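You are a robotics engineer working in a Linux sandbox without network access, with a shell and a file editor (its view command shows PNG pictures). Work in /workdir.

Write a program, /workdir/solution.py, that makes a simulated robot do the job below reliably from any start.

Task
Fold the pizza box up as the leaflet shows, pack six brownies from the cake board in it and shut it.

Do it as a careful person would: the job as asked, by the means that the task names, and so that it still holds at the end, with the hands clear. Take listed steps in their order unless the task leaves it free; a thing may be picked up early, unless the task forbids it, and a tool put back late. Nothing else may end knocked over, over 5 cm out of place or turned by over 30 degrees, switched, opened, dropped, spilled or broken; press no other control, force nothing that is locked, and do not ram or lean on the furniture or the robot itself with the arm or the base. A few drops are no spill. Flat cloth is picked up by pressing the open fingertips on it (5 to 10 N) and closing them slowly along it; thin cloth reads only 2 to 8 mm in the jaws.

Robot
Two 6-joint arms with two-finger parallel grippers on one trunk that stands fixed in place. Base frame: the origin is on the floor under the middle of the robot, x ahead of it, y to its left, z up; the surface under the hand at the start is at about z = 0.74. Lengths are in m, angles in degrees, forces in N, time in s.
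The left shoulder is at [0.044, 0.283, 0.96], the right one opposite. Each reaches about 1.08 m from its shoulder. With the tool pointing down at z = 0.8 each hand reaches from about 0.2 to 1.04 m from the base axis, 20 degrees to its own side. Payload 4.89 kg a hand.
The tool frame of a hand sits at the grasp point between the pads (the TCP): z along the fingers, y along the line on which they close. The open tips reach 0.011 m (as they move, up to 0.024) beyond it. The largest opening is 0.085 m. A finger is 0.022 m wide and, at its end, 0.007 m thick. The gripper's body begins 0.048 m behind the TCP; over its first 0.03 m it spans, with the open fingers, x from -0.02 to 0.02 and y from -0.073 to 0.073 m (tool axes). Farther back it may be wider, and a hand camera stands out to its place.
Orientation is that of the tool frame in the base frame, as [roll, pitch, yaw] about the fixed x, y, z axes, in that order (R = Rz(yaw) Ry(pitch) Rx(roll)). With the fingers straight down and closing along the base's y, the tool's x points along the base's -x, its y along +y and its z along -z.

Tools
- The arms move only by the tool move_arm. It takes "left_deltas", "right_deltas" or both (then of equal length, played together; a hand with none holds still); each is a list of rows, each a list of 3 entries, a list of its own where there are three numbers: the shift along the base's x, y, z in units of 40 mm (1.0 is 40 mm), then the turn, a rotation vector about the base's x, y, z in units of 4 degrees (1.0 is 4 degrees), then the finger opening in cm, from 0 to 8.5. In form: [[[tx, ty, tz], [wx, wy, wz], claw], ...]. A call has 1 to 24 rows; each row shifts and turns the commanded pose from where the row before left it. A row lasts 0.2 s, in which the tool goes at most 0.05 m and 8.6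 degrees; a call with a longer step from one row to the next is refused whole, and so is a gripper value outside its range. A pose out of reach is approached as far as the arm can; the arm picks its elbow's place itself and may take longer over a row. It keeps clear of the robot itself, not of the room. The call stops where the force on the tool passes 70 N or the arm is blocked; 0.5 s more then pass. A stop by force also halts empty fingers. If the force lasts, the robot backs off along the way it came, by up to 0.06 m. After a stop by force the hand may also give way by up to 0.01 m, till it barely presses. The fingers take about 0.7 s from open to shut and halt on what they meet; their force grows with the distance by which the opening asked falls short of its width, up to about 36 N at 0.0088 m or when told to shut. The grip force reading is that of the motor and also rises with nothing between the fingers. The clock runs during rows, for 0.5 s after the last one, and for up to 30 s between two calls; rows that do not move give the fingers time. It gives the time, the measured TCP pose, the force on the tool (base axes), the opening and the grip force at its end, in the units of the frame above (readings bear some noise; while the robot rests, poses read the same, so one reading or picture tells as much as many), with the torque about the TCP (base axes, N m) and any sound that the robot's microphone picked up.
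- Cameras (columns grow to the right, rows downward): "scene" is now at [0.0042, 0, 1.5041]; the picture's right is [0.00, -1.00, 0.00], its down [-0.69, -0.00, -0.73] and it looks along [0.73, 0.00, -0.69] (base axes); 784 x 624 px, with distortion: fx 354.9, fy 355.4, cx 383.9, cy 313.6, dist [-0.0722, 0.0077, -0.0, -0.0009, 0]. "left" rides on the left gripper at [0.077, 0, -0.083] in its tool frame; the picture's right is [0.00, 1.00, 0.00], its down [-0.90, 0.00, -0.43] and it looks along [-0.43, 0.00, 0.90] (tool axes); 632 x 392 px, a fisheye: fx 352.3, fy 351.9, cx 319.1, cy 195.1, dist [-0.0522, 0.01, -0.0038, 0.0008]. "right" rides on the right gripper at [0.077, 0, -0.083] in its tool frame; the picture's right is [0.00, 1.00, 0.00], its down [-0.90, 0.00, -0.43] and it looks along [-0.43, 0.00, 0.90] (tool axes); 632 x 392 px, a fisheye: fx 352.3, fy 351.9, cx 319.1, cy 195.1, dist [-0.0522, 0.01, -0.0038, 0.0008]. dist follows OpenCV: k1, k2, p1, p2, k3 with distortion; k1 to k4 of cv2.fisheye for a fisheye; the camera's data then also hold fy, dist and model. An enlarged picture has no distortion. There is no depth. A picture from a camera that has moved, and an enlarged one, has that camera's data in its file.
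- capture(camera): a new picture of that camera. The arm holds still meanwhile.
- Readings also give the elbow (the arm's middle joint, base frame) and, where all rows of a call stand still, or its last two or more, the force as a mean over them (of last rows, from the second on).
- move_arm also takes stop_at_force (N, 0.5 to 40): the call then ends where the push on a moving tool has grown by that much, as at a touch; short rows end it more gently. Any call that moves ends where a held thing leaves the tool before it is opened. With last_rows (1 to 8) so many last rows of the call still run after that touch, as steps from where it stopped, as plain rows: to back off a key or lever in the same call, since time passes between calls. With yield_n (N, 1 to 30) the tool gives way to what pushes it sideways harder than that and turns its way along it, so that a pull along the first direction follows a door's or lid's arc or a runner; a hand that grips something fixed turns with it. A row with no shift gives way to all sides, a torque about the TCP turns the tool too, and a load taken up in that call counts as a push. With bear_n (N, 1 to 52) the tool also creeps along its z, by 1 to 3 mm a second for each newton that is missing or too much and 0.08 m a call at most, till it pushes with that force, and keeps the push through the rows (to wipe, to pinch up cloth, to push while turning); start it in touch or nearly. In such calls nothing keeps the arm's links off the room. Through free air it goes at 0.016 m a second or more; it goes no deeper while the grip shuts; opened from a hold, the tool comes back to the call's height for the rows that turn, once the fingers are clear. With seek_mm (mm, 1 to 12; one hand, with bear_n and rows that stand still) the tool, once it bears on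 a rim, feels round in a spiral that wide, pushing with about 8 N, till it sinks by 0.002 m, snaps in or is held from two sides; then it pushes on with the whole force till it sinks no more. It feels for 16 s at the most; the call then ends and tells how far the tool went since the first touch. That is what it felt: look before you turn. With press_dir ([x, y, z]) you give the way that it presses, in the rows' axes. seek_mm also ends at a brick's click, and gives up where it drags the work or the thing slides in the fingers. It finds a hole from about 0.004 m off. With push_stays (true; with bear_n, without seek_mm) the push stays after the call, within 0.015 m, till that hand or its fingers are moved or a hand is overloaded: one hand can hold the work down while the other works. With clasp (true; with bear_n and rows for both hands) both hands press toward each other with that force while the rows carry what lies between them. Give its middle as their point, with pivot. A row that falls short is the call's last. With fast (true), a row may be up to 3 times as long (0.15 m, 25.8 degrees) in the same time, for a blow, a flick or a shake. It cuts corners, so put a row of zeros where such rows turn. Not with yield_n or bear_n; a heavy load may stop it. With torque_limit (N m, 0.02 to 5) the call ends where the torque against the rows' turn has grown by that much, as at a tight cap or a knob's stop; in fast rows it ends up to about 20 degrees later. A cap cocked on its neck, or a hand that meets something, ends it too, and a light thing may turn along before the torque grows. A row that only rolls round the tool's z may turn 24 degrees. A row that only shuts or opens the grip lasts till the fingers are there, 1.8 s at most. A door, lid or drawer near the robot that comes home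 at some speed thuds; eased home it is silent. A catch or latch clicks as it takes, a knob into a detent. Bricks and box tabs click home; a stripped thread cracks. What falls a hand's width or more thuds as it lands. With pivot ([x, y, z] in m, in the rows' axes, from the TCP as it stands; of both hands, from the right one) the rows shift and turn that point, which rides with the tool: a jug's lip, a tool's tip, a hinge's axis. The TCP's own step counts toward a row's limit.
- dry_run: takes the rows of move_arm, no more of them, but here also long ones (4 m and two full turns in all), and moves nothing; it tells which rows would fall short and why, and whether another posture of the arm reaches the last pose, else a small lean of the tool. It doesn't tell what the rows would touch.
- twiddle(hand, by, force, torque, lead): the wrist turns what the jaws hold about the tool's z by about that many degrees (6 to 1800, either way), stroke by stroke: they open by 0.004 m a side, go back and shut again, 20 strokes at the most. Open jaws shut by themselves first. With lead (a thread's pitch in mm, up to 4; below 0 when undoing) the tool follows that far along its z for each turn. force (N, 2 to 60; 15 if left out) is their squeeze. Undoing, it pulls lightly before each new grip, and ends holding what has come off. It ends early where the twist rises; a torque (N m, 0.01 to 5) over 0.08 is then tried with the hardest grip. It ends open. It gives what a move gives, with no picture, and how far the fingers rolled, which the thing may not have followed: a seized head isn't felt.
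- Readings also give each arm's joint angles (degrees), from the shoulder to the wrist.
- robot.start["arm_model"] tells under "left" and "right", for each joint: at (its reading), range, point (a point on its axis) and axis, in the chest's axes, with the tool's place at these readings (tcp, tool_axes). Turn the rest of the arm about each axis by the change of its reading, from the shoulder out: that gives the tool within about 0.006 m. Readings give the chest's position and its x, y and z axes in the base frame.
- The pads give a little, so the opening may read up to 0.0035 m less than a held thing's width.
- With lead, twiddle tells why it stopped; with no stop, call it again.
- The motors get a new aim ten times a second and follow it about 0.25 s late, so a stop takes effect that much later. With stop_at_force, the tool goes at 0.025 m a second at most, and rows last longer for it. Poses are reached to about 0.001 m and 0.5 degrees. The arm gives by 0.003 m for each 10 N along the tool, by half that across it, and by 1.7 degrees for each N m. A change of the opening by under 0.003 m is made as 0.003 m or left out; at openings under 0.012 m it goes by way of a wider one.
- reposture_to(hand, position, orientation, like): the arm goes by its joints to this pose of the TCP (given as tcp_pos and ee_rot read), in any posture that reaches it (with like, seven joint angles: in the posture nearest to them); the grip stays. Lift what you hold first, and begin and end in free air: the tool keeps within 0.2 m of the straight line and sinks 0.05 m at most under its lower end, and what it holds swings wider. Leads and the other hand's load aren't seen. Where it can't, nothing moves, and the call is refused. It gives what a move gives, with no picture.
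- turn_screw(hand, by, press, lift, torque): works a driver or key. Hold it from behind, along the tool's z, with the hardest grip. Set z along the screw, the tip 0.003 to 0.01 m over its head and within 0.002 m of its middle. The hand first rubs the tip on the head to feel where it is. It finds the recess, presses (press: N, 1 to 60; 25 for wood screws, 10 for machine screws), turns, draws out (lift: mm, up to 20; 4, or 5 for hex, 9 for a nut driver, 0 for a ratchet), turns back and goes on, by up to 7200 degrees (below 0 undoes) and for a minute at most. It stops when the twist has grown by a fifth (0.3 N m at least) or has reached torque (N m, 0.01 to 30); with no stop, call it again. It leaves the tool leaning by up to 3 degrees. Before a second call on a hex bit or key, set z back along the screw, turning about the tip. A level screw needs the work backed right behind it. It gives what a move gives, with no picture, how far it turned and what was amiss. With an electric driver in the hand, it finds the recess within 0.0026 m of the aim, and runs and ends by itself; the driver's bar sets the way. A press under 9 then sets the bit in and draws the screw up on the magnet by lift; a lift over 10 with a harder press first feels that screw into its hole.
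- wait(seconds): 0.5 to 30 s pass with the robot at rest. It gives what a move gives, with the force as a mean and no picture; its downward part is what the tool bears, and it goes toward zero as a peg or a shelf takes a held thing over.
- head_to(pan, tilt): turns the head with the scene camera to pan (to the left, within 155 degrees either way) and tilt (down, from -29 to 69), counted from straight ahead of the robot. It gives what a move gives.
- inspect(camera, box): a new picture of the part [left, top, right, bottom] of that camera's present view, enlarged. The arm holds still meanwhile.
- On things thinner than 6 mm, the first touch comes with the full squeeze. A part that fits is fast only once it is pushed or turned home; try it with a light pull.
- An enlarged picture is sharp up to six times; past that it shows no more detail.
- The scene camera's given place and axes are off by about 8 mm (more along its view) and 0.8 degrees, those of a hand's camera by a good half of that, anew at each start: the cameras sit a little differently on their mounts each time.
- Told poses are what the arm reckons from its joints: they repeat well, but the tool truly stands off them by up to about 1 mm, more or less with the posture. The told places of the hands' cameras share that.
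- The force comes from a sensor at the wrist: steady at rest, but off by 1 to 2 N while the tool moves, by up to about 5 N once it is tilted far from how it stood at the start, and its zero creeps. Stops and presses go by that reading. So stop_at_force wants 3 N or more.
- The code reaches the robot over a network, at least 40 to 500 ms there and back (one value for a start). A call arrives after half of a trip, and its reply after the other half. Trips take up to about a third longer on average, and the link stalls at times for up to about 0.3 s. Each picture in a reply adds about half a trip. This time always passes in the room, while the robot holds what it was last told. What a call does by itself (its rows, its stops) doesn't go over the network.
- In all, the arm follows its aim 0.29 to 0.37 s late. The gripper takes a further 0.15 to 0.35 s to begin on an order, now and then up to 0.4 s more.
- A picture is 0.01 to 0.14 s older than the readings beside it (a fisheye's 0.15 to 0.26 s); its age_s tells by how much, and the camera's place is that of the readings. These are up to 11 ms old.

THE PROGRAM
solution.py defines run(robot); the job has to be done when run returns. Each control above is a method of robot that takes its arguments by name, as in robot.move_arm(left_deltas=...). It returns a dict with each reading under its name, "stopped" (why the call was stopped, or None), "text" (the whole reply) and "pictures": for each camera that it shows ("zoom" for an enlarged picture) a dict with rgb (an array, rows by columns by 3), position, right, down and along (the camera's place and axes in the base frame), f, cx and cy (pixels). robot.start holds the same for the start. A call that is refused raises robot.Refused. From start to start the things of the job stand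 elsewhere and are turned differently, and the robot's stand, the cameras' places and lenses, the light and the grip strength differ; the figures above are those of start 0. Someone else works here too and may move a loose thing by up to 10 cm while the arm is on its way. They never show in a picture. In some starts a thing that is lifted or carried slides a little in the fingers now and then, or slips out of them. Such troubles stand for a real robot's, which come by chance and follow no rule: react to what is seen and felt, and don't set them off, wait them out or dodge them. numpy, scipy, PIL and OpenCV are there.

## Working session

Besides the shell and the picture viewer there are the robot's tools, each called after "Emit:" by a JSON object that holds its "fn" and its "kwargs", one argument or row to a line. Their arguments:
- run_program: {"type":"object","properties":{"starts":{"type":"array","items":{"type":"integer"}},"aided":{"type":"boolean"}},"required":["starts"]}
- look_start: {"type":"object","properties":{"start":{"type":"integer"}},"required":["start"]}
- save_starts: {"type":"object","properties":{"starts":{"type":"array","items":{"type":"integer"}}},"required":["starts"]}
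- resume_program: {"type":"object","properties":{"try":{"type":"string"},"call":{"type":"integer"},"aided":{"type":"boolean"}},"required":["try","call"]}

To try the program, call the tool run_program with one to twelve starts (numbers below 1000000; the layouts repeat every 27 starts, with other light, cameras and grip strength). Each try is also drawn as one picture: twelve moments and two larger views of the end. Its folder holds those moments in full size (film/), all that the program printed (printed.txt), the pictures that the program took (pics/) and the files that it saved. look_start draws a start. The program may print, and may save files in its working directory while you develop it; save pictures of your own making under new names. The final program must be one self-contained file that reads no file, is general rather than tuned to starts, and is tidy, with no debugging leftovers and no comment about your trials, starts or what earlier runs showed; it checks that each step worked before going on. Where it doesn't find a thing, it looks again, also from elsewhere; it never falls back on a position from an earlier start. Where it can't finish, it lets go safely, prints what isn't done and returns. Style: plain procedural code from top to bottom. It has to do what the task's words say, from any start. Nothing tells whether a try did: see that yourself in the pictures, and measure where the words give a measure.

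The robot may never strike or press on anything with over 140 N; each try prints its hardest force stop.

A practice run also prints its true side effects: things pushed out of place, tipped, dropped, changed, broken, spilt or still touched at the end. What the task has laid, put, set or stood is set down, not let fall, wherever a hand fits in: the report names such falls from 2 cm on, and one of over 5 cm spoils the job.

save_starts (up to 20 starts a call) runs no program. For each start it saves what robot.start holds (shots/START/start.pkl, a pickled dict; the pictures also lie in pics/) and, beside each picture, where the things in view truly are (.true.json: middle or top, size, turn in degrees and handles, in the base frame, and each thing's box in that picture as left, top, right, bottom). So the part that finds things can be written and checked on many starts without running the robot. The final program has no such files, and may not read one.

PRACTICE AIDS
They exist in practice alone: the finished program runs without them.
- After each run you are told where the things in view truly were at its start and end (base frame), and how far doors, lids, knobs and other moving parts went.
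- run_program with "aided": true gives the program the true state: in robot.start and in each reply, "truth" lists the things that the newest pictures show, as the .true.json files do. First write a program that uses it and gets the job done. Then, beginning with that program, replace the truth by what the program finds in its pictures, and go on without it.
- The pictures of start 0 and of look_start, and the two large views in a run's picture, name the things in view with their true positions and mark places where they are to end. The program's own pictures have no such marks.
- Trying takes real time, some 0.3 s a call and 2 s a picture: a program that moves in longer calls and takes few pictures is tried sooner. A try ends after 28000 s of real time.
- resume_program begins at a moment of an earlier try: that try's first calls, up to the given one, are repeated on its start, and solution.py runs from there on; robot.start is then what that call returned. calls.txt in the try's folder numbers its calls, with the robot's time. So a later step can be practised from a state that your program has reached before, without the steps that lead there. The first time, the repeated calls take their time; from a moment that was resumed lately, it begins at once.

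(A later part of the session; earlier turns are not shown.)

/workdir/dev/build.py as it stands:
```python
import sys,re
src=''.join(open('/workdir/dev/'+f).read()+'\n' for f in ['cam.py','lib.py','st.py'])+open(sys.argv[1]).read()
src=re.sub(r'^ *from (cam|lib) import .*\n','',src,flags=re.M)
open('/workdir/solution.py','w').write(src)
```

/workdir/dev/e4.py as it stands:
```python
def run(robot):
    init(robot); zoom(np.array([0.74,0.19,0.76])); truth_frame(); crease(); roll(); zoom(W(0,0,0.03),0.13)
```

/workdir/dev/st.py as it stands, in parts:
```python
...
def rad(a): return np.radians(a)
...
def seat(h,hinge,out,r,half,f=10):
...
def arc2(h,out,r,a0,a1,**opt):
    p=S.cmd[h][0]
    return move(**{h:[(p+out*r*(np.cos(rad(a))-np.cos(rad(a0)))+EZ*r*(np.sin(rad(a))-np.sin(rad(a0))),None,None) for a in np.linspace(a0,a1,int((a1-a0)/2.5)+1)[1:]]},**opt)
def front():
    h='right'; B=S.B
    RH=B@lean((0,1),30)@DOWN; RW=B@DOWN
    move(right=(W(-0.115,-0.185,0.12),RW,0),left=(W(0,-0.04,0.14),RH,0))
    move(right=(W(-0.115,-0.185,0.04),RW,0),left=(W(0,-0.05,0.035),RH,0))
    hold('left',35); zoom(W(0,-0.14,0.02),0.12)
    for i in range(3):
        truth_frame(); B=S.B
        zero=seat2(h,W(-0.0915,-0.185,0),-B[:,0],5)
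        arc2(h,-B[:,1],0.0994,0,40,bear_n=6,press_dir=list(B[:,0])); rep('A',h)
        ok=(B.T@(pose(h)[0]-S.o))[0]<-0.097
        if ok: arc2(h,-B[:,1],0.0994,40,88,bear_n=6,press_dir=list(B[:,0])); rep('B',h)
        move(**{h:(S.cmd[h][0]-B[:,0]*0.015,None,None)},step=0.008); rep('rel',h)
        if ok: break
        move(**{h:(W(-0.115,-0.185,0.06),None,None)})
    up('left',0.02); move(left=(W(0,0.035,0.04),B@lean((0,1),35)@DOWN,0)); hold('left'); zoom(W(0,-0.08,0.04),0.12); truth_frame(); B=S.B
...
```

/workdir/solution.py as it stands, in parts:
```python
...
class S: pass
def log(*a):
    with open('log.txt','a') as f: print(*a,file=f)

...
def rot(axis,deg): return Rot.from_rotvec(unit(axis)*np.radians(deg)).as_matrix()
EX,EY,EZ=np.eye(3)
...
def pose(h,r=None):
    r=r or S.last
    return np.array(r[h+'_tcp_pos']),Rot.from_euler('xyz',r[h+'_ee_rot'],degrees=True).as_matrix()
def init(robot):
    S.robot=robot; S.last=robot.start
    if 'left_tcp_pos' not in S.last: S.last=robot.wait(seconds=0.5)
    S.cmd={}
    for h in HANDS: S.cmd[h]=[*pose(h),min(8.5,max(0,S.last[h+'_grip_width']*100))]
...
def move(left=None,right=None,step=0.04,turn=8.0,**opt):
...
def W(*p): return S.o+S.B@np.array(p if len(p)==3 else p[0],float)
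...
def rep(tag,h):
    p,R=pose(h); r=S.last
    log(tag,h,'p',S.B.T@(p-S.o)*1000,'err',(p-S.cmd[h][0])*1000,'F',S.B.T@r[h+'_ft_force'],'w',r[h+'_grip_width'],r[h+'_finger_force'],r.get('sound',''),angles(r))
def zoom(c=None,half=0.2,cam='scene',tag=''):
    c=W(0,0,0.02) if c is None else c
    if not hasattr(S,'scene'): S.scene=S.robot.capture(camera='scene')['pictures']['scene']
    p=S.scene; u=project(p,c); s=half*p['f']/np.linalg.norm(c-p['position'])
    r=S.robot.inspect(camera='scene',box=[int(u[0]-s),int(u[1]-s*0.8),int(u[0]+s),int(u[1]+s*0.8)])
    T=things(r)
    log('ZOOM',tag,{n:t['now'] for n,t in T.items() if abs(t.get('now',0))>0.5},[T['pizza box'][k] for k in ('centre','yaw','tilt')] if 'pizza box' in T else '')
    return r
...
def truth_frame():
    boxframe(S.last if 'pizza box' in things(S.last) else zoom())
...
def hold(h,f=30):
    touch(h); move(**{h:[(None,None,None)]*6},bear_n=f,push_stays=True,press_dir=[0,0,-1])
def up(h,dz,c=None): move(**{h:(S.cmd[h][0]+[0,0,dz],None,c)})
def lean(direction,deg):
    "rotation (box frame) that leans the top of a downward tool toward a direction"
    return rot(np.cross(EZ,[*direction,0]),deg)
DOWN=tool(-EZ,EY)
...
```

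View /workdir/leaf.png

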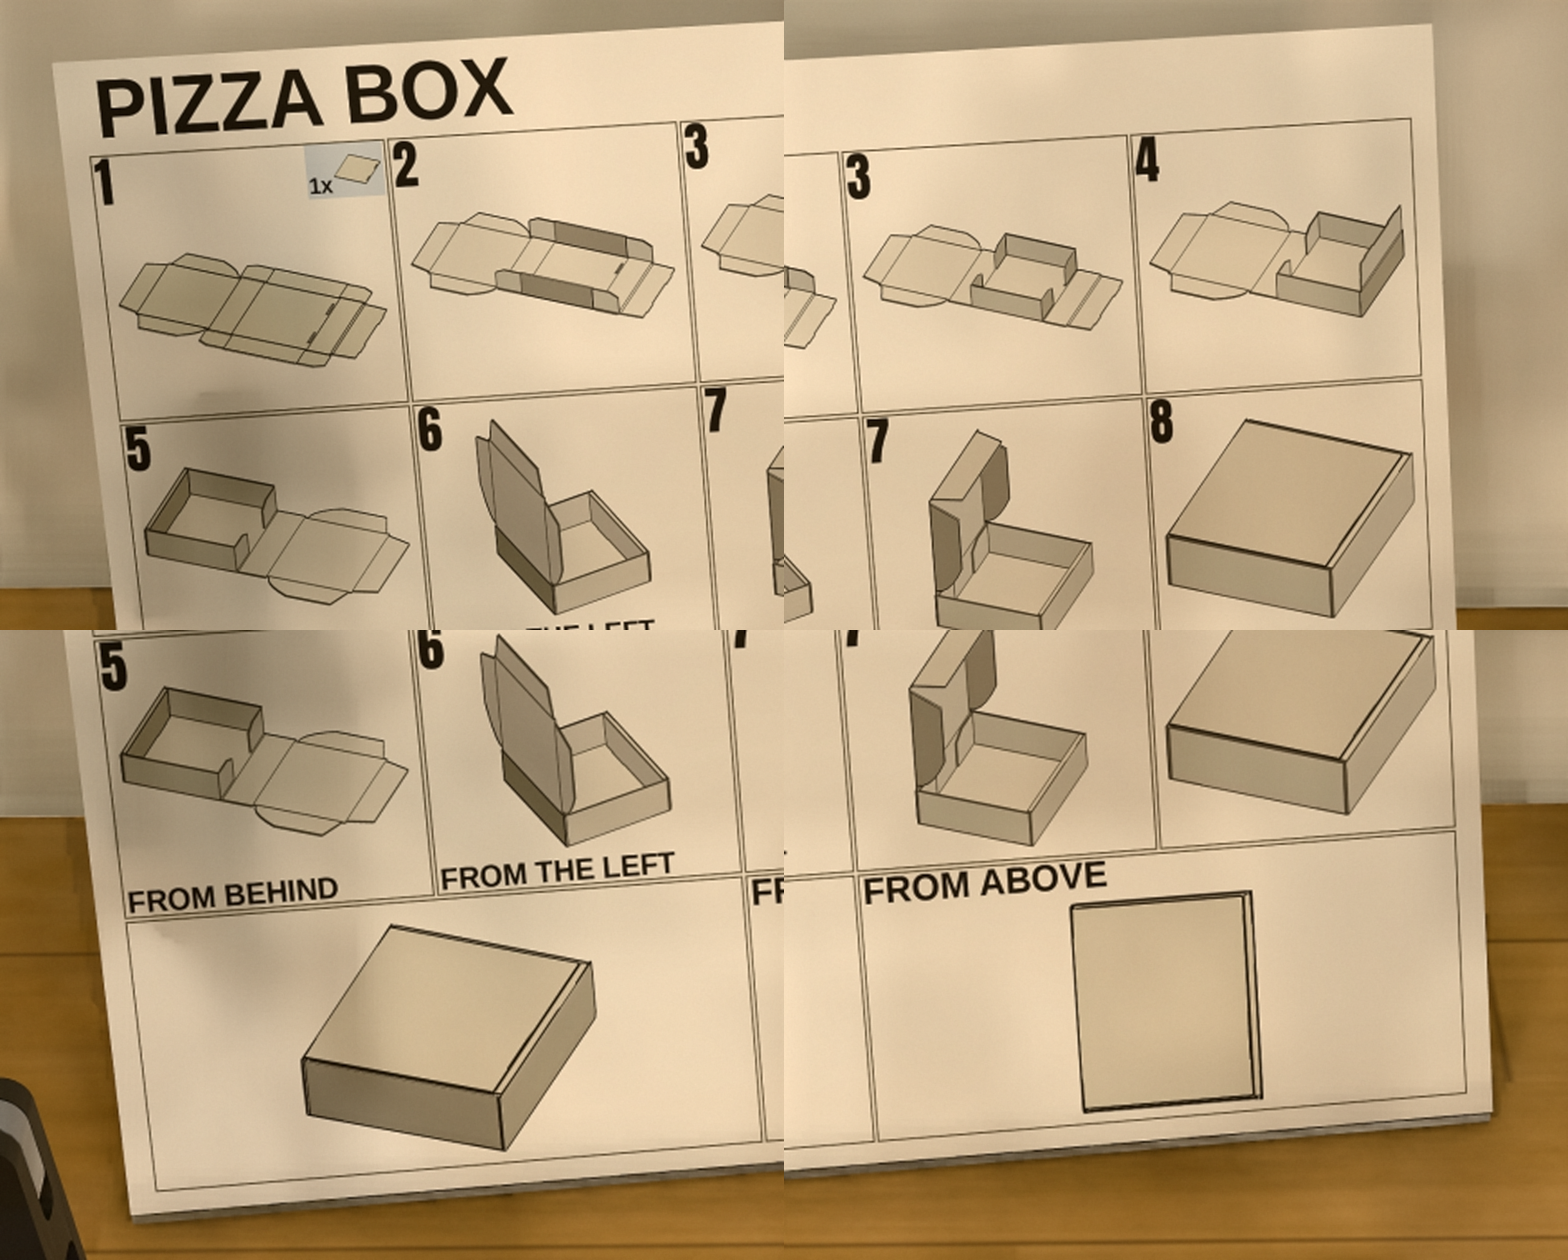

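```bash
cd /workdir; cat s; python - <<'E'
s=open('dev/st.py').read()
i=s.index('def front():')
s=s[:i]+'''def seat2(h,edge,out,f): return seat(h,edge,out,0,0.011,f)
def yz(a): return np.array([0,-np.cos(rad(a)),np.sin(rad(a))])
def loc(h): return S.B.T@(pose(h)[0]-S.o)
def crease():
    h='right'; B=S.B
    RH=B@lean((0,1),40)@DOWN; RW=B@DOWN
    move(right=(W(-0.115,-0.186,0.12),RW,0),left=(W(0.01,-0.06,0.14),RH,0))
    move(right=(W(-0.115,-0.186,0.04),RW,0),left=(W(0.01,-0.104,0.035),RH,0))
    hold('left',35); zoom(W(0,-0.14,0.02),0.12)
    for i in range(3):
        truth_frame(); B=S.B
        zero=seat2(h,W(-0.0915,-0.186,0),-B[:,0],9)
        arc2(h,-B[:,1],0.048,0,45,bear_n=9,press_dir=list(B[:,0])); rep('A',h)
        ok=loc(h)[0]<-0.097
        if ok: arc2(h,-B[:,1],0.048,45,95,bear_n=9,press_dir=list(B[:,0])); rep('B',h)
        move(**{h:(S.cmd[h][0]-B[:,0]*0.02,None,None)},step=0.008); rep('rel',h)
        if ok: break
        move(**{h:(W(-0.115,-0.186,0.06),None,None)})
    zoom(W(0,-0.12,0.04),0.1)
    up('left',0.03); move(left=(W(0,0.035,0.04),B@lean((0,1),35)@DOWN,0)); hold('left',35); zoom(W(0,-0.08,0.04),0.12); truth_frame(); B=S.B
    def ov(a): return (W(np.array([0,-0.138,0.001])+0.04*yz(a)+0.002*yz(a-90)+[0,-0.009,TIP]),B@DOWN,0)
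    move(right=[(W(-0.12,-0.215,0.07),None,0),(W(0,-0.215,0.06),B@DOWN,0)])
    a0=50
    for a1 in (90,130,150,170):
        move(right=[ov(a) for a in np.arange(a0,a1+1,10)]); rep('over%d'%a1,h); a0=a1
    zoom(W(0,-0.1,0.03),0.1)
    move(right=[ov(a) for a in np.arange(160,59,-20)]); rep('back',h)
    zoom(W(0,-0.1,0.03),0.1)
def roll():
    h='right'; truth_frame(); B=S.B
    def grip(fw,bend,psi,c,back=0):
        P=np.array([0,-0.0856,0.001])+0.0526*yz(fw)+0.0057*yz(fw+0.9*bend)+0.03*yz(psi)
        Q=rot(EX,90-psi)
        return (W(P+Q@EZ*(TIP+back)),B@Q@DOWN,c)
    up(h,0.06)
    move(right=grip(0,88,88,4,0.05)); move(right=grip(0,88,88,4),step=0.015); move(right=grip(0,88,88,0)); rep('grip',h)
    move(right=[grip(fw,88-0.8*fw,88+0.2*fw,0) for fw in np.arange(5,76,5)]); rep('lift',h)
    zoom(W(0,-0.1,0.03),0.1)
    move(right=[grip(fw,88-0.8*fw,88+0.2*fw,0) for fw in np.arange(70,39,-10)]); rep('lift',h)
    move(right=grip(40,56,96,4)); move(right=grip(40,56,96,4,0.05)); rep('free',h)
    zoom(W(0,-0.1,0.03),0.1)
'''
open('dev/st.py','w').write(s)
E
python dev/build.py dev/e4.py && python -m pyflakes solution.py 2>/dev/null; python -c "import ast;ast.parse(open('/workdir/solution.py').read())" && echo ok; tail -5 solution.py
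```

```text
#!/bin/bash
cd /workdir; python3 dev/sheet.py last "$@"; cat $(ls -d runs/* | tail -1)/log.txt | grep -v "force on the tool ch" | sed "s,err \[[^]]*\],,"
ok
    move(right=grip(40,56,96,4)); move(right=grip(40,56,96,4,0.05)); rep('free',h)
    zoom(W(0,-0.1,0.03),0.1)

def run(robot):
    init(robot); zoom(np.array([0.74,0.19,0.76])); truth_frame(); crease(); roll(); zoom(W(0,0,0.03),0.13)
```

Emit:
{"fn": "resume_program", "kwargs": {
  "try": "024_start6",
  "call": 118,
  "aided": true
}}

```text
start 6: the program ran to its end; ended at 341 s after 59 calls; force stops 0; side effects: bake box is still touched; picture: runs/026_start6/film.png
truly, at the start (base frame, m): pizza box middle [0.77, 0.167, 0.741], turned -30.0 degrees; brownie middle [0.804, -0.132, 0.76], turned -87.0 degrees; pizza box inside top [0.77, 0.168, 0.742], turned -30.0 degrees; brownie middle [0.644, -0.132, 0.76], turned -86.0 degrees; brownie middle [0.724, -0.21, 0.76], turned -91.0 degrees; brownie middle [0.804, -0.21, 0.76], turned -90.0 degrees; brownie middle [0.724, -0.132, 0.76], turned -90.0 degrees; brownie middle [0.644, -0.21, 0.76], turned -92.0 degrees; folded teal t-shirt middle [0.735, -0.399, 0.771], turned -89.0 degrees; folded teal t-shirt middle [0.745, -0.395, 0.75], turned -91.0 degrees; pizza box left side middle [0.663, 0.228, 0.741], turned to 0.0 degrees (shut 90.0, open 0.0); pizza box left back ear middle [0.719, 0.324, 0.741], turned to 0.0 degrees (shut 90.0, open 0.0); pizza box left front ear middle [0.608, 0.13, 0.741], turned to -0.0 degrees (shut 90.0, open 0.0); pizza box back wall middle [0.825, 0.264, 0.741], turned to -0.0 degrees (shut 90.0, open 0.0); cake board middle [0.724, -0.171, 0.745], turned -90.0 degrees; pizza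 box front wall middle [0.714, 0.07, 0.741], turned to -0.0 degrees (shut 90.0, open 0.0)
truly, at the end (base frame, m): pizza box middle [0.742, 0.191, 0.741], turned -12.0 degrees; brownie middle [0.804, -0.132, 0.76], turned -87.0 degrees; pizza box inside top [0.743, 0.193, 0.742], turned -12.0 degrees; brownie middle [0.644, -0.132, 0.76], turned -86.0 degrees; brownie middle [0.724, -0.21, 0.76], turned -91.0 degrees; brownie middle [0.804, -0.21, 0.76], turned -90.0 degrees; brownie middle [0.724, -0.132, 0.76], turned -90.0 degrees; brownie middle [0.644, -0.21, 0.76], turned -92.0 degrees; pizza box back wall middle [0.765, 0.301, 0.741], turned to 0.0 degrees (shut 90.0, open 0.0); pizza box right back ear middle [0.831, 0.26, 0.772], turned to 84.4 degrees (shut 90.0, open 0.0); pizza box left back ear middle [0.688, 0.291, 0.772], turned to 82.6 degrees (shut 90.0, open 0.0); pizza box right side middle [0.842, 0.171, 0.767], turned to 79.3 degrees (shut 90.0, open 0.0); pizza box left side middle [0.643, 0.211, 0.767], turned to 79.4 degrees (shut 90.0, open 0.0); pizza box left front ear middle [0.654, 0.121, 0.772], turned to 82.2 degrees (shut 90.0, open 0.0); pizza box right front ear middle [0.796, 0.093, 0.772], turned to 84.7 degrees (shut 90.0, open 0.0); pizza box front wall middle [0.72, 0.081, 0.741], turned to 0.0 degrees (shut 90.0, open 0.0)
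truly, parts that move: pizza box left side turns from 90 (shut) to 0 (open) degrees: 0 at the start, 0 to 79.4 on the way, 79.4 at the end; pizza box left back ear turns from 90 (shut) to 0 (open) degrees: 0 at the start, 0 to 82.6 on the way, 82.6 at the end; pizza box left front ear turns from 90 (shut) to 0 (open) degrees: -0 at the start, -0 to 82.2 on the way, 82.2 at the end; pizza box back wall turns from 90 (shut) to 0 (open) degrees: -0 at the start, -0 to -0 on the way, 0 at the end; pizza box front wall turns from 90 (shut) to 0 (open) degrees: -0 at the start, -0.1 to -0 on the way, 0 at the end; pizza box inner wall turns from 90 (shut) to 0 (open) degrees: 0.1 at the start, -0.2 to 0.2 on the way, -0.1 at the end; pizza box wall top turns from 90 (shut) to 0 (open) degrees: -0 at the start, -0 to 0.4 on the way, 0.2 at the end; pizza box right front ear turns from 90 (shut) to 0 (open) degrees: 84.7 at the start, 84.7 to 84.7 on the way, 84.7 at the end
```

```bash
cd /workdir; X="lbe|rbe" ./l zoom 0: 
```

```text
/workdir/runs/026_start6 10
box [739.7 190.9 740. ] -11.915184656520196
box [740.  190.6 740. ] -11.945935526997998
seated right p [-101.  -185.5   24.3]  F [-7.1 -0.6  2.1] w 0.0 16.1  {rfe: 84.7, lfe: 82.2, rs: 79.3, ls: 79.4, box: ([-0.0, 0.0, 1.0], -12.0, 0)}
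A right p [ -72.6 -171.4   58.3]  F [-0.5 -0.3 -1. ] w 0.0 15.9  {wt: 0.4, rfe: 84.7, lfe: 82.2, rs: 79.3, ls: 79.4, box: ([1.0, 1.0, 1.0], -11.0, 0)}
rel right p [ -92.9 -171.5   58.3]  F [ 0.3 -0.  -0.4] w 0.0 16.5  {wt: 0.4, rfe: 84.7, lfe: 82.2, rs: 79.3, ls: 79.4, box: ([1.0, 1.0, 1.0], -11.0, 0)}
box [741.1 191.1 740. ] -11.186597114649329
seated right p [-102.6 -185.7   24. ]  F [-10.   -1.5   3.6] w 0.0 16.2  {wt: 0.4, rfe: 84.7, lfe: 82.2, rs: 79.3, ls: 79.4, box: ([-0.0, -0.0, 1.0], -11.0, 0)}
A right p [ -84.9 -171.5   58.2]  F [-0.7 -0.7 -0.5] w 0.0 15.8  {wt: 0.3, rfe: 84.7, lfe: 82.2, rs: 79.3, ls: 79.4, box: ([-0.0, -0.0, 1.0], -11.0, 0)}
rel right p [-104.6 -171.7   57.6]  F [ 0.6 -0.3 -0.2] w 0.0 16.3  {wt: 0.3, rfe: 84.7, lfe: 82.2, rs: 79.3, ls: 79.4, box: ([-0.0, -0.0, 1.0], -11.0, 0)}
box [741.3 190.9 740. ] -10.965549358110767
seated right p [-102.9 -186.1   24.1]  F [-9.  -1.2  0.7] w 0.0 16.0  {wt: 0.3, rfe: 84.7, lfe: 82.2, rs: 79.3, ls: 79.4, box: ([-0.0, 0.0, 1.0], -11.0, 0)}
A right p [ -84.6 -172.    58.5]  F [ 0.4 -0.7 -0.6] w 0.0 16.4  {rfe: 84.7, lfe: 82.2, rs: 79.3, ls: 79.4, box: ([-0.0, 0.0, 1.0], -11.0, 0)}
rel right p [-105.  -172.2   57.7]  F [ 0.3 -0.1 -1. ] w 0.0 16.4  {wt: 0.3, rfe: 84.7, lfe: 82.2, rs: 79.3, ls: 79.4, box: ([-0.0, 0.0, 1.0], -11.0, 0)}
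  SHORT left 0.016
box [741.4 191.1 740. ] -11.121858547096314
over90 right p [  -0.3 -149.3   65.3]  F [-0.6 -0.7 -0.3] w 0.0 16.6  {wt: 0.3, lfe: 82.2, rfe: 84.7, box: ([1.0, -0.0, 1.0], -11.0, 0)}
over130 right p [  -0.4 -122.3   57.2]  F [-0.1 -0.5 -0.2] w 0.0 16.0  {wt: 0.3, lfe: 82.2, rfe: 84.7, box: ([1.0, -0.0, 1.0], -11.0, 0)}
over150 right p [  -0.6 -113.4   47. ]  F [-0.1 -0.1  0.4] w 0.0 16.4  {wt: 0.3, lfe: 82.2, rfe: 84.7, box: ([1.0, -0.0, 1.0], -11.0, 0)}
over170 right p [  -0.4 -107.8   33.9]  F [-0.2 -1.3  0.1] w 0.0 16.1  {lfe: 82.2, rfe: 84.7, box: ([1.0, -0.0, 1.0], -11.0, 0)}
back right p [  -0.7 -168.4   59.4]  F [-0.1  0.2  0. ] w 0.0 16.7  {rs: 79.3, ls: 79.4, box: ([1.0, -0.0, 1.0], -11.0, 0)}
box [742.1 191.1 740. ] -11.226710638629314
grip right p [  -0.5 -141.6   60.6]  F [ 0.1 -0.8  0.2] w 0.0 16.0  {lfe: 82.2, rfe: 84.7, box: ([-0.0, -0.0, 1.0], -12.0, 0)}
lift right p [ -0.1 -85.9 110.2]  F [-0.  -0.4  0.1] w 0.0 16.1  {rfe: 84.7, lfe: 82.2, rs: 79.3, ls: 79.4, box: ([-0.0, -0.0, 1.0], -12.0, 0)}
lift right p [  -0.6 -119.9   94.3]  F [ 0.1  0.5 -0.3] w 0.0 16.2  {lfe: 82.2, rfe: 84.7, box: ([-0.0, -0.0, 1.0], -12.0, 0)}
free right p [  -0.7 -115.1  144.2]  F [-0.   0.2 -0.8] w 0.04 0.0  {rs: 79.3, ls: 79.4, lfe: 82.2, rfe: 84.7, box: ([-0.0, -0.0, 1.0], -12.0, 0)}
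```

View /workdir/o.jpg

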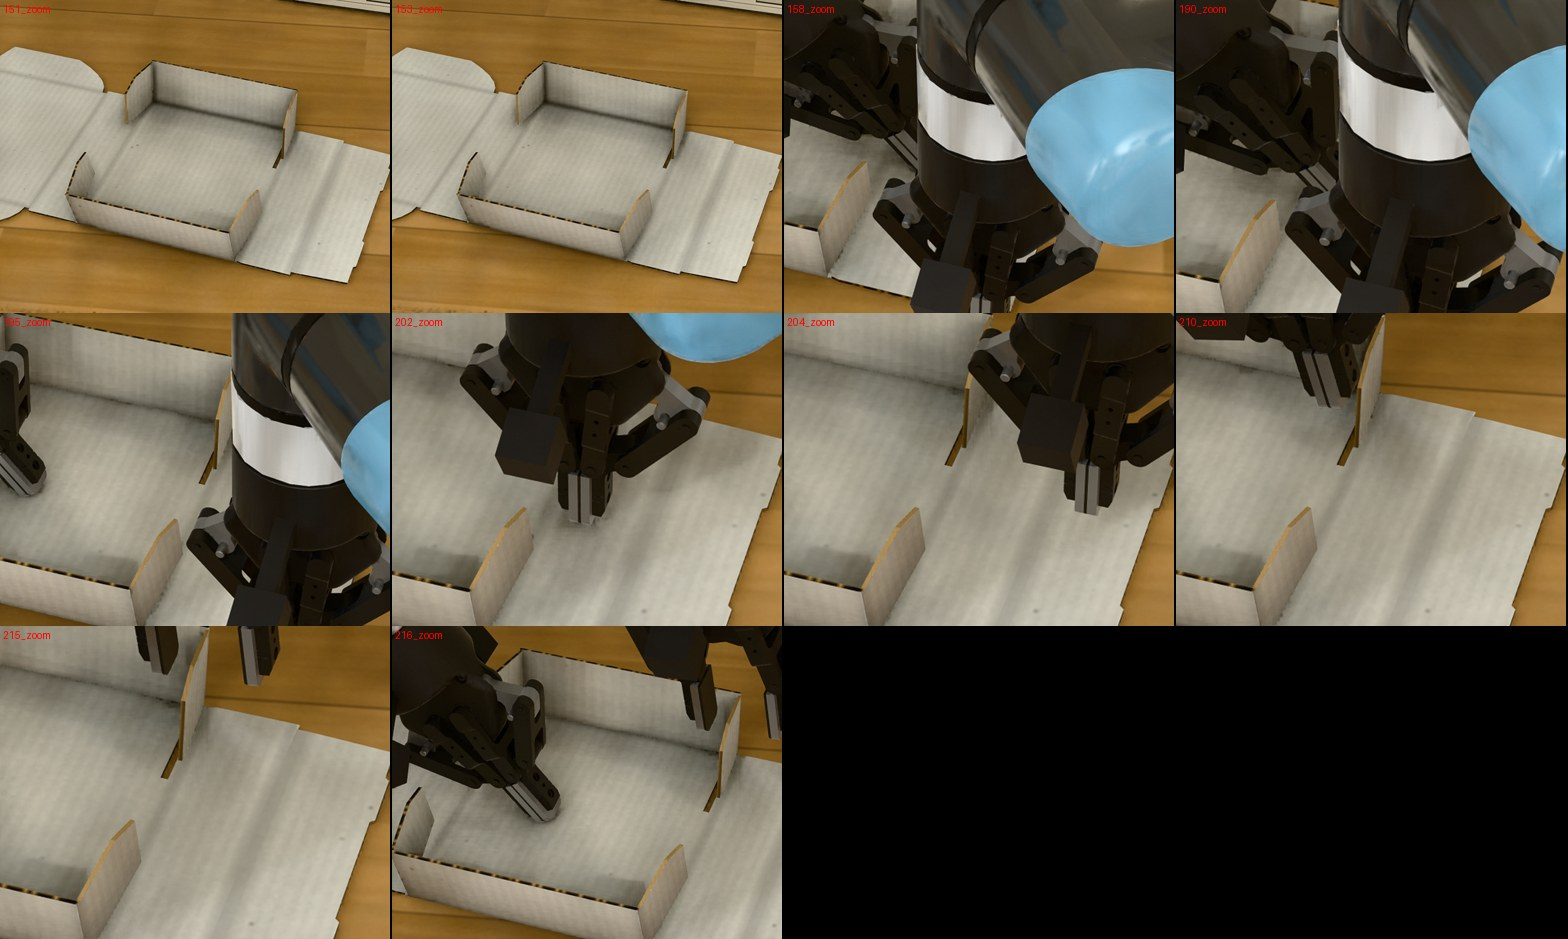

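```bash
cd /workdir; for r in 022 023 025; do echo == $r; cat runs/${r}*/log.txt | grep -v ZOOM | tr -d "'" | sed -E "s/(lbe|rbe): [-0-9.]*, //g; s,err \[[^]]*\],," | tail -28 | cut -c1-200; done
```

```text
== 022
  SHORT right 0.010533206438062569 clock: 309.6
left_tcp_pos: [0.7564, 0.2252, 0.7635]
left_ee_rot: [-144.5, 0.1, 165.8]
left_ft_force: [-3.3, -1.8, 29.1]
left_still pressing with: 30
left_moment: [-0.14, 0.37, -0.1]
left_grip_width: 0
w0.035000 right p [  0.7 -64.   55.2]  F [ 1.3 16.9 22.8] w 0.0416 12.0  {wt: 92.3, fw: 130.9, iw: -4.3, rfe: 167.8, lfe: 167.7, box: ([1.0, 0.0, 1.0], -14.0, 0)}
  SHORT right 0.016222380779900517 clock: 312.4
left_tcp_pos: [0.7563, 0.2249, 0.7635]
left_ee_rot: [-144.5, 0.2, 165.8]
left_ft_force: [-1.9, -2.9, 28.2]
left_still pressing with: 30
left_moment: [-0.16, 0.38, -0.12]
left_grip_width: 
w0.025000 right p [  0.8 -67.3  57. ]  F [-0.1 28.1 44.3] w 0.0372 20.0  {wt: 118.1, fw: 126.2, iw: -23.3, rfe: 171.3, lfe: 171.3, box: ([1.0, 0.0, 1.0], -14.0, 0)}
w0.015000 right p [  1.  -81.6  40.2]  F [ 3.3 24.9 44. ] w 0.0853 16.6  {fw: 126.8, wt: 127.6, iw: -34.3, rfe: 171.5, lfe: 171.5, box: ([1.0, -0.0, 1.0], -14.0, 0)}
w0.008000 right p [  1.2 -86.1  41.6]  F [ 3.3 21.  46.3] w 0.0863 18.0  {fw: 126.8, wt: 127.6, iw: -34.3, rfe: 171.5, lfe: 171.5, box: ([1.0, -0.0, 1.0], -14.0, 0)}
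shut right p [  1.1 -86.3  41.4]  F [ 3.  20.5 45.5] w 0.0863 17.8  {fw: 127.2, wt: 128.4, iw: -35.9, rfe: 171.4, lfe: 171.4, box: ([1.0, -0.0, 1.0], -14.0, 0)}
open right p [  1.1 -86.4  41.2]  F [ 3.4 20.4 45.4] w 0.0863 18.1  {fw: 127.6, wt: 129.1, iw: -37.4, rfe: 171.3, lfe: 171.2, box: ([1.0, -0.0, 1.0], -14.0, 0)}
  SHORT right 0.034033515995919514 clock: 332.2
left_tcp_pos: [0.7566, 0.2241, 0.7634]
left_ee_rot: [-144.4, 0.0, 165.8]
left_ft_force: [-4.1, -4.4, 29.8]
left_still pressing with: 30
left_moment: [-0.17, 0.42, -0.1]
left_grip_width: 0
up right p [ -1.8 -99.  111.8]  F [-0.1 -0.3 -1. ] w 0.03 0.1  {iw: -14.4, wt: 77.7, fw: 77.0, lfe: 103.3, rs: 56.0, box: ([1.0, -0.0, 1.0], -14.0, 0)}
== 023
box [747.  191.7 740. ] -13.226829610393938
box [747.  191.7 740. ] -13.226829610393938
grip right p [ -37.8 -172.2   70.6]  F [ 1.9 -1.   0.2] w 0.0024 15.0  {iw: 0.3, wt: 0.6, fw: 38.0, lfe: 82.5, rs: 71.7, box: ([1.0, 0.0, 1.0], -14.0, 0)}
bend right p [ -37.1 -148.2   89.1]  F [4.8 1.3 0.6] w 0.0027 14.6  {iw: 14.3, wt: 12.8, fw: 40.4, lfe: 82.5, rs: 71.7, box: ([1.0, 0.0, 1.0], -13.0, 0)}
bend right p [ -37.1 -125.5   91.5]  F [ 3.3 -0.1  2.8] w 0.0027 14.2  {iw: 41.7, wt: 14.1, lfe: 82.5, fw: 38.4, rs: 71.7, box: ([1.0, 0.0, 1.0], -14.0, 0)}
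bend right p [ -37.4 -116.8   80.9]  F [ 1.6 -1.   3.1] w 0.0027 14.8  {iw: 67.3, wt: 13.4, lfe: 82.5, fw: 29.1, rs: 71.7, box: ([1.0, 0.0, 1.0], -14.0, 0)}
bend right p [ -37.1 -112.3   68. ]  F [-0.8 -3.2  3.5] w 0.0024 14.8  {iw: 88.9, lfe: 82.5, wt: 11.9, fw: 19.6, rs: 71.7, box: ([1.0, 0.0, 1.0], -14.0, 0)}
back right p [ -37.6 -141.5   84.7]  F [ 3.4 -0.5  0.6] w 0.0024 14.9  {iw: 48.7, wt: 2.0, lfe: 82.5, fw: 31.2, rs: 71.7, box: ([1.0, 0.0, 1.0], -14.0, 0)}
free right p [ -55.5 -148.3  131.2]  F [-0.1  0.4 -0.2] w 0.03 0.1  {iw: 45.7, rs: 71.7, ls: 71.1, lfe: 82.5, wt: 1.4, box: ([1.0, 0.0, 1.0], -14.0, 0)}
box [748.3 191.9 740. ] -13.97728759834407
dy-0.060 right p [   0.  -152.9   58.1]  F [ 2.7 -1.8  0.9] w 0.046 0.0  {wt: 1.7, iw: 50.1, fw: 48.2, lfe: 82.5, rfe: 82.4, box: ([1.0, 0.0, 1.0], -14.0, 0)}
dy-0.030 right p [   0.2 -123.2   59.2]  F [ 1.6 -2.   2.3] w 0.0464 1.2  {wt: 5.1, iw: 67.2, fw: 66.8, lfe: 82.5, rfe: 82.4, box: ([1.0, 0.0, 1.0], -14.0, 0)}
dy-0.015 right p [   0.  -108.1   60.4]  F [ 1.9 -2.2  0. ] w 0.046 0.1  {wt: 5.4, iw: 63.9, fw: 79.6, lfe: 85.6, rfe: 85.7, box: ([1.0, 0.0, 1.0], -14.0, 0)}
dy0.000 right p [ -0.2 -93.3  63.7]  F [ 2.5 -3.4  0.9] w 0.0464 0.7  {wt: 4.4, iw: 58.2, fw: 88.4, lfe: 96.8, rfe: 96.4, box: ([1.0, 0.0, 1.0], -14.0, 0)}
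al45 right p [  0.4 -85.2  65.6]  F [ 1.8 -1.1  3.5] w 0.0467 1.9  {wt: 4.6, iw: 62.6, fw: 95.8, lfe: 110.4, rfe: 109.9, box: ([1.0, 0.0, 1.0], -14.0, 0)}
al30 right p [  0.  -77.5  70.3]  F [-1.  -3.3 14.2] w 0.05 5.2  {wt: 9.4, iw: 62.8, fw: 97.3, lfe: 116.5, rfe: 116.3, box: ([1.0, 0.0, 1.0], -14.0, 0)}
al15 right p [  0.3 -70.3  63.5]  F [ 1.4 -0.4  8.7] w 0.0545 4.9  {iw: 74.6, wt: 6.0, fw: 89.6, lfe: 107.0, rfe: 106.8, box: ([1.0, 0.0, 1.0], -14.0, 0)}
al0 right p [  0.4 -64.4  56.9]  F [ 0.2 -0.7  6.2] w 0.0552 3.1  {iw: 75.1, wt: 6.0, fw: 91.3, lfe: 109.9, rfe: 109.7, box: ([1.0, 0.0, 1.0], -14.0, 0)}
  stopped: stopped in row 4 (right hand): the held thing left the tool; the comma
w0.035 right p [  0.4 -67.8  55.1]  F [-1.6  1.5  3.9] w 0.0564 1.5  {iw: 76.5, wt: 6.4, fw: 87.8, lfe: 105.1, rfe: 104.9, box: ([1.0, 0.0, 1.0], -14.0, 0)}
w0.025 right p [  0.3 -74.3  43. ]  F [0.5 0.9 5.9] w 0.0732 1.3  {wt: 6.5, fw: 87.4, iw: 77.3, lfe: 104.8, rfe: 104.6, box: ([1.0, 0.0, 1.0], -14.0, 0)}
w0.015 right p [  0.  -77.9  43.7]  F [0.8 3.3 8.6] w 0.0732 1.7  {wt: 6.5, fw: 84.1, iw: 79.1, lfe: 100.3, rfe: 100.1, box: ([1.0, 0.0, 1.0], -14.0, 0)}
w0.008 right p [ -0.2 -81.3  44.7]  F [1.4 3.6 9.5] w 0.0736 1.8  {wt: 6.5, fw: 80.9, iw: 80.8, lfe: 95.9, rfe: 95.7, box: ([1.0, 0.0, 1.0], -14.0, 0)}
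shut right p [  0.  -82.5  43.2]  F [1.7 2.  6.9] w 0.0732 1.3  {fw: 79.6, wt: 7.1, iw: 83.1, lfe: 95.2, rfe: 95.0, box: ([1.0, 0.0, 1.0], -14.0, 0)}
open right p [ -0.  -83.   47.6]  F [-0.4  0.6  4.8] w 0.0684 2.2  {wt: 7.5, iw: 83.9, fw: 77.6, lfe: 92.9, rfe: 92.6, box: ([1.0, 0.0, 1.0], -14.0, 0)}
up right p [  0.1 -83.  138.4]  F [-0.1 -0.4 -0.6] w 0.0304 0.1  {iw: 46.4, wt: 1.4, rs: 72.6, ls: 72.0, fw: 54.0, box: ([1.0, 0.0, 1.0], -14.0, 0)}
== 025
box [739.7 190.9 740. ] -11.915184656520196
```

```bash
cd /workdir
python - <<'E'
s=open('dev/st.py').read()
i=s.index('def crease():')
s=s[:i]+'''def front():
    h='right'; B=S.B
    RH=B@lean((0,1),30)@DOWN; RW=B@DOWN
    move(right=(W(-0.115,-0.185,0.12),RW,0),left=(W(0,-0.04,0.14),RH,0))
    move(right=(W(-0.115,-0.185,0.04),RW,0),left=(W(0,-0.05,0.035),RH,0))
    hold('left',35); zoom(W(0,-0.14,0.02),0.12)
    for i in range(3):
        truth_frame(); B=S.B
        zero=seat2(h,W(-0.0915,-0.185,0),-B[:,0],7)
        arc2(h,-B[:,1],0.0994,0,40,bear_n=7,press_dir=list(B[:,0])); rep('A',h)
        ok=loc(h)[0]<-0.097
        if ok: arc2(h,-B[:,1],0.0994,40,88,bear_n=6,press_dir=list(B[:,0])); rep('B',h)
        move(**{h:(S.cmd[h][0]-B[:,0]*0.015,None,None)},step=0.008); rep('rel',h)
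        if ok: break
        move(**{h:(W(-0.115,-0.185,0.06),None,None)})
    up('left',0.035); move(left=(W(0,0.035,0.04),B@lean((0,1),35)@DOWN,0)); hold('left'); zoom(W(0,-0.08,0.04),0.12); truth_frame(); B=S.B
def prebend():
    h='right'; B=S.B
    def grip(fw,bend,c,back=0):
        P=np.array([-0.02,-0.0856,0.001])+0.0526*yz(fw)+0.0057*yz(fw+0.15*bend)+0.03*yz(fw+bend)
        Q=rot(EX,90-fw-bend)@rot(EY,-20)
        return (W(P+Q@EZ*(TIP+back)),B@Q@DOWN,c)
    move(**{h:[(W(-0.12,-0.2,0.15),None,4),grip(39,0,4,0.05)]}); move(**{h:grip(39,0,4)},step=0.015); move(**{h:grip(39,0,0)}); rep('grip',h)
    move(**{h:[grip(fw,bend,0) for fw,bend in ((39,30),(35,60),(25,85),(15,105))]},turn=5,step=0.005); rep('bend',h)
    move(**{h:grip(30,52,0)},turn=5,step=0.005); rep('back',h); move(**{h:grip(30,52,3)}); move(**{h:grip(30,52,3,0.05)}); rep('free',h)
    zoom(W(0,-0.08,0.04),0.1)
def ridge():
    h='right'; truth_frame(); B=S.B
    Q=lean((0,-1),30); R=B@Q@rot(EZ,90)@DOWN
    def at(fw,out=0): return (W(np.array([0,-0.0856,0.001])+0.0583*yz(fw)+(0.001+out)*yz(fw-90)+Q@np.array([0,-0.011*np.clip((90-fw)/40,0,1),TIP+0.002])),R,0)
    p=at(30,0.015)[0]
    move(right=[(p+[0,0,0.08]-B[:,1]*0.03,R,0),(p-B[:,1]*0.01,R,0)])
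    for a0,a1 in ((30,60),(60,80),(80,90)):
        move(right=[at(a) for a in np.arange(a0,a1+1,5)]); rep('fw%d'%a1,h)
    move(right=[(None,None,None)]*6,bear_n=20,push_stays=True,press_dir=[0,0,-1]); rep('ridge',h)
    move(left=(S.cmd['left'][0]+[0,0,0.12],None,0)); zoom(W(0,-0.07,0.04),0.08); rep('ridge',h)
def roll():
    h='left'; truth_frame(); B=S.B
    Q=lean((0,1),25); R=B@Q@rot(EZ,-90)@DOWN
    def at(b,out=0):
        ridge=np.array([0,-0.0856,0.0536])+0.0057*yz(90+np.clip(b-90,0,90))
        return (W(ridge+0.037*yz(90+b)+(0.001+out+0.011*abs(np.sin(rad(b-115))))*yz(b)+Q@EZ*TIP),R,0)
    move(left=at(50,0.01)[0:1]+(R,0) if 0 else (at(50)[0]+[0,0,0.03],R,0))
    b0=50
    for b1 in (90,120,140,160,170,180,185):
        move(left=[at(b) for b in np.arange(b0,b1+1,5)]); rep('b%d'%b1,h); log('   R',loc('right')*1000,B.T@S.last['right_ft_force']); b0=b1
        if b1 in (120,160,180): zoom(W(0,-0.07,0.04),0.08)
        if np.linalg.norm(S.last['left_ft_force'])>25: break
    move(left=(S.cmd['left'][0]+B[:,1]*0.03+[0,0,0.03],None,0)); rep('off',h)
    move(right=(S.cmd['right'][0]+[0,-0.02,0.1],None,0),left=(S.cmd['left'][0]+[0,0.05,0.1],None,0)); rep('free',h)
'''
open('dev/st.py','w').write(s)
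open('dev/e4.py','w').write('''def run(robot):
    init(robot); zoom(np.array([0.74,0.19,0.76])); truth_frame(); front(); prebend(); ridge(); roll(); zoom(W(0,0,0.03),0.13)
''')
E
python dev/build.py dev/e4.py && python -c "import ast;ast.parse(open('/workdir/solution.py').read())" && echo ok
```

```text
ok
```

Emit:
{"fn": "resume_program", "kwargs": {
  "try": "024_start6",
  "call": 118,
  "aided": true
}}

```text
start 6: the program ran to its end; ended at 348 s after 56 calls; force stops 0; side effects: none; picture: runs/027_start6/film.png
truly, at the start (base frame, m): pizza box middle [0.77, 0.167, 0.741], turned -30.0 degrees; brownie middle [0.804, -0.132, 0.76], turned -87.0 degrees; pizza box inside top [0.77, 0.168, 0.742], turned -30.0 degrees; brownie middle [0.644, -0.132, 0.76], turned -86.0 degrees; brownie middle [0.724, -0.21, 0.76], turned -91.0 degrees; brownie middle [0.804, -0.21, 0.76], turned -90.0 degrees; brownie middle [0.724, -0.132, 0.76], turned -90.0 degrees; brownie middle [0.644, -0.21, 0.76], turned -92.0 degrees; folded teal t-shirt middle [0.735, -0.399, 0.771], turned -89.0 degrees; folded teal t-shirt middle [0.745, -0.395, 0.75], turned -91.0 degrees; pizza box left side middle [0.663, 0.228, 0.741], turned to 0.0 degrees (shut 90.0, open 0.0); pizza box left back ear middle [0.719, 0.324, 0.741], turned to 0.0 degrees (shut 90.0, open 0.0); pizza box left front ear middle [0.608, 0.13, 0.741], turned to -0.0 degrees (shut 90.0, open 0.0); pizza box back wall middle [0.825, 0.264, 0.741], turned to -0.0 degrees (shut 90.0, open 0.0); cake board middle [0.724, -0.171, 0.745], turned -90.0 degrees; pizza box front wall middle [0.714, 0.07, 0.741], turned to -0.0 degrees (shut 90.0, open 0.0)
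truly, at the end (base frame, m): pizza box middle [0.744, 0.194, 0.741], turned -11.0 degrees; brownie middle [0.804, -0.132, 0.76], turned -87.0 degrees; pizza box inside top [0.744, 0.196, 0.742], turned -11.0 degrees; brownie middle [0.644, -0.132, 0.76], turned -86.0 degrees; brownie middle [0.724, -0.21, 0.76], turned -91.0 degrees; brownie middle [0.804, -0.21, 0.76], turned -90.0 degrees; brownie middle [0.724, -0.132, 0.76], turned -90.0 degrees; brownie middle [0.644, -0.21, 0.76], turned -92.0 degrees; pizza box inner wall middle [0.723, 0.091, 0.809], turned to 61.6 degrees (shut 90.0, open 0.0); pizza box wall top middle [0.72, 0.077, 0.785], turned to 12.8 degrees (shut 90.0, open 0.0); pizza box front wall middle [0.724, 0.094, 0.762], turned to 51.8 degrees (shut 90.0, open 0.0); pizza box right front ear middle [0.798, 0.097, 0.772], turned to 84.9 degrees (shut 90.0, open 0.0); pizza box left front ear middle [0.659, 0.124, 0.77], turned to 84.0 degrees (shut 90.0, open 0.0); pizza box left back ear middle [0.692, 0.293, 0.77], turned to 82.5 degrees (shut 90.0, open 0.0); pizza box left side middle [0.647, 0.214, 0.768], turned to 85.3 degrees (shut 90.0, open 0.0); pizza box right back ear middle [0.832, 0.264, 0.772], turned to 84.3 degrees (shut 90.0, open 0.0)
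truly, parts that move: pizza box left side turns from 90 (shut) to 0 (open) degrees: 0 at the start, 0 to 85.3 on the way, 85.3 at the end; pizza box left back ear turns from 90 (shut) to 0 (open) degrees: 0 at the start, 0 to 82.6 on the way, 82.5 at the end; pizza box left front ear turns from 90 (shut) to 0 (open) degrees: -0 at the start, -0 to 93.2 on the way, 84 at the end; pizza box back wall turns from 90 (shut) to 0 (open) degrees: -0 at the start, -0 to -0 on the way, 0 at the end; pizza box front wall turns from 90 (shut) to 0 (open) degrees: -0 at the start, -0.1 to 91 on the way, 51.8 at the end; pizza box inner wall turns from 90 (shut) to 0 (open) degrees: 0.1 at the start, -0.3 to 108.8 on the way, 61.6 at the end; pizza box wall top turns from 90 (shut) to 0 (open) degrees: -0 at the start, -0 to 28.1 on the way, 12.8 at the end; pizza box right front ear turns from 90 (shut) to 0 (open) degrees: 84.7 at the start, 84.7 to 92.7 on the way, 84.9 at the end
```

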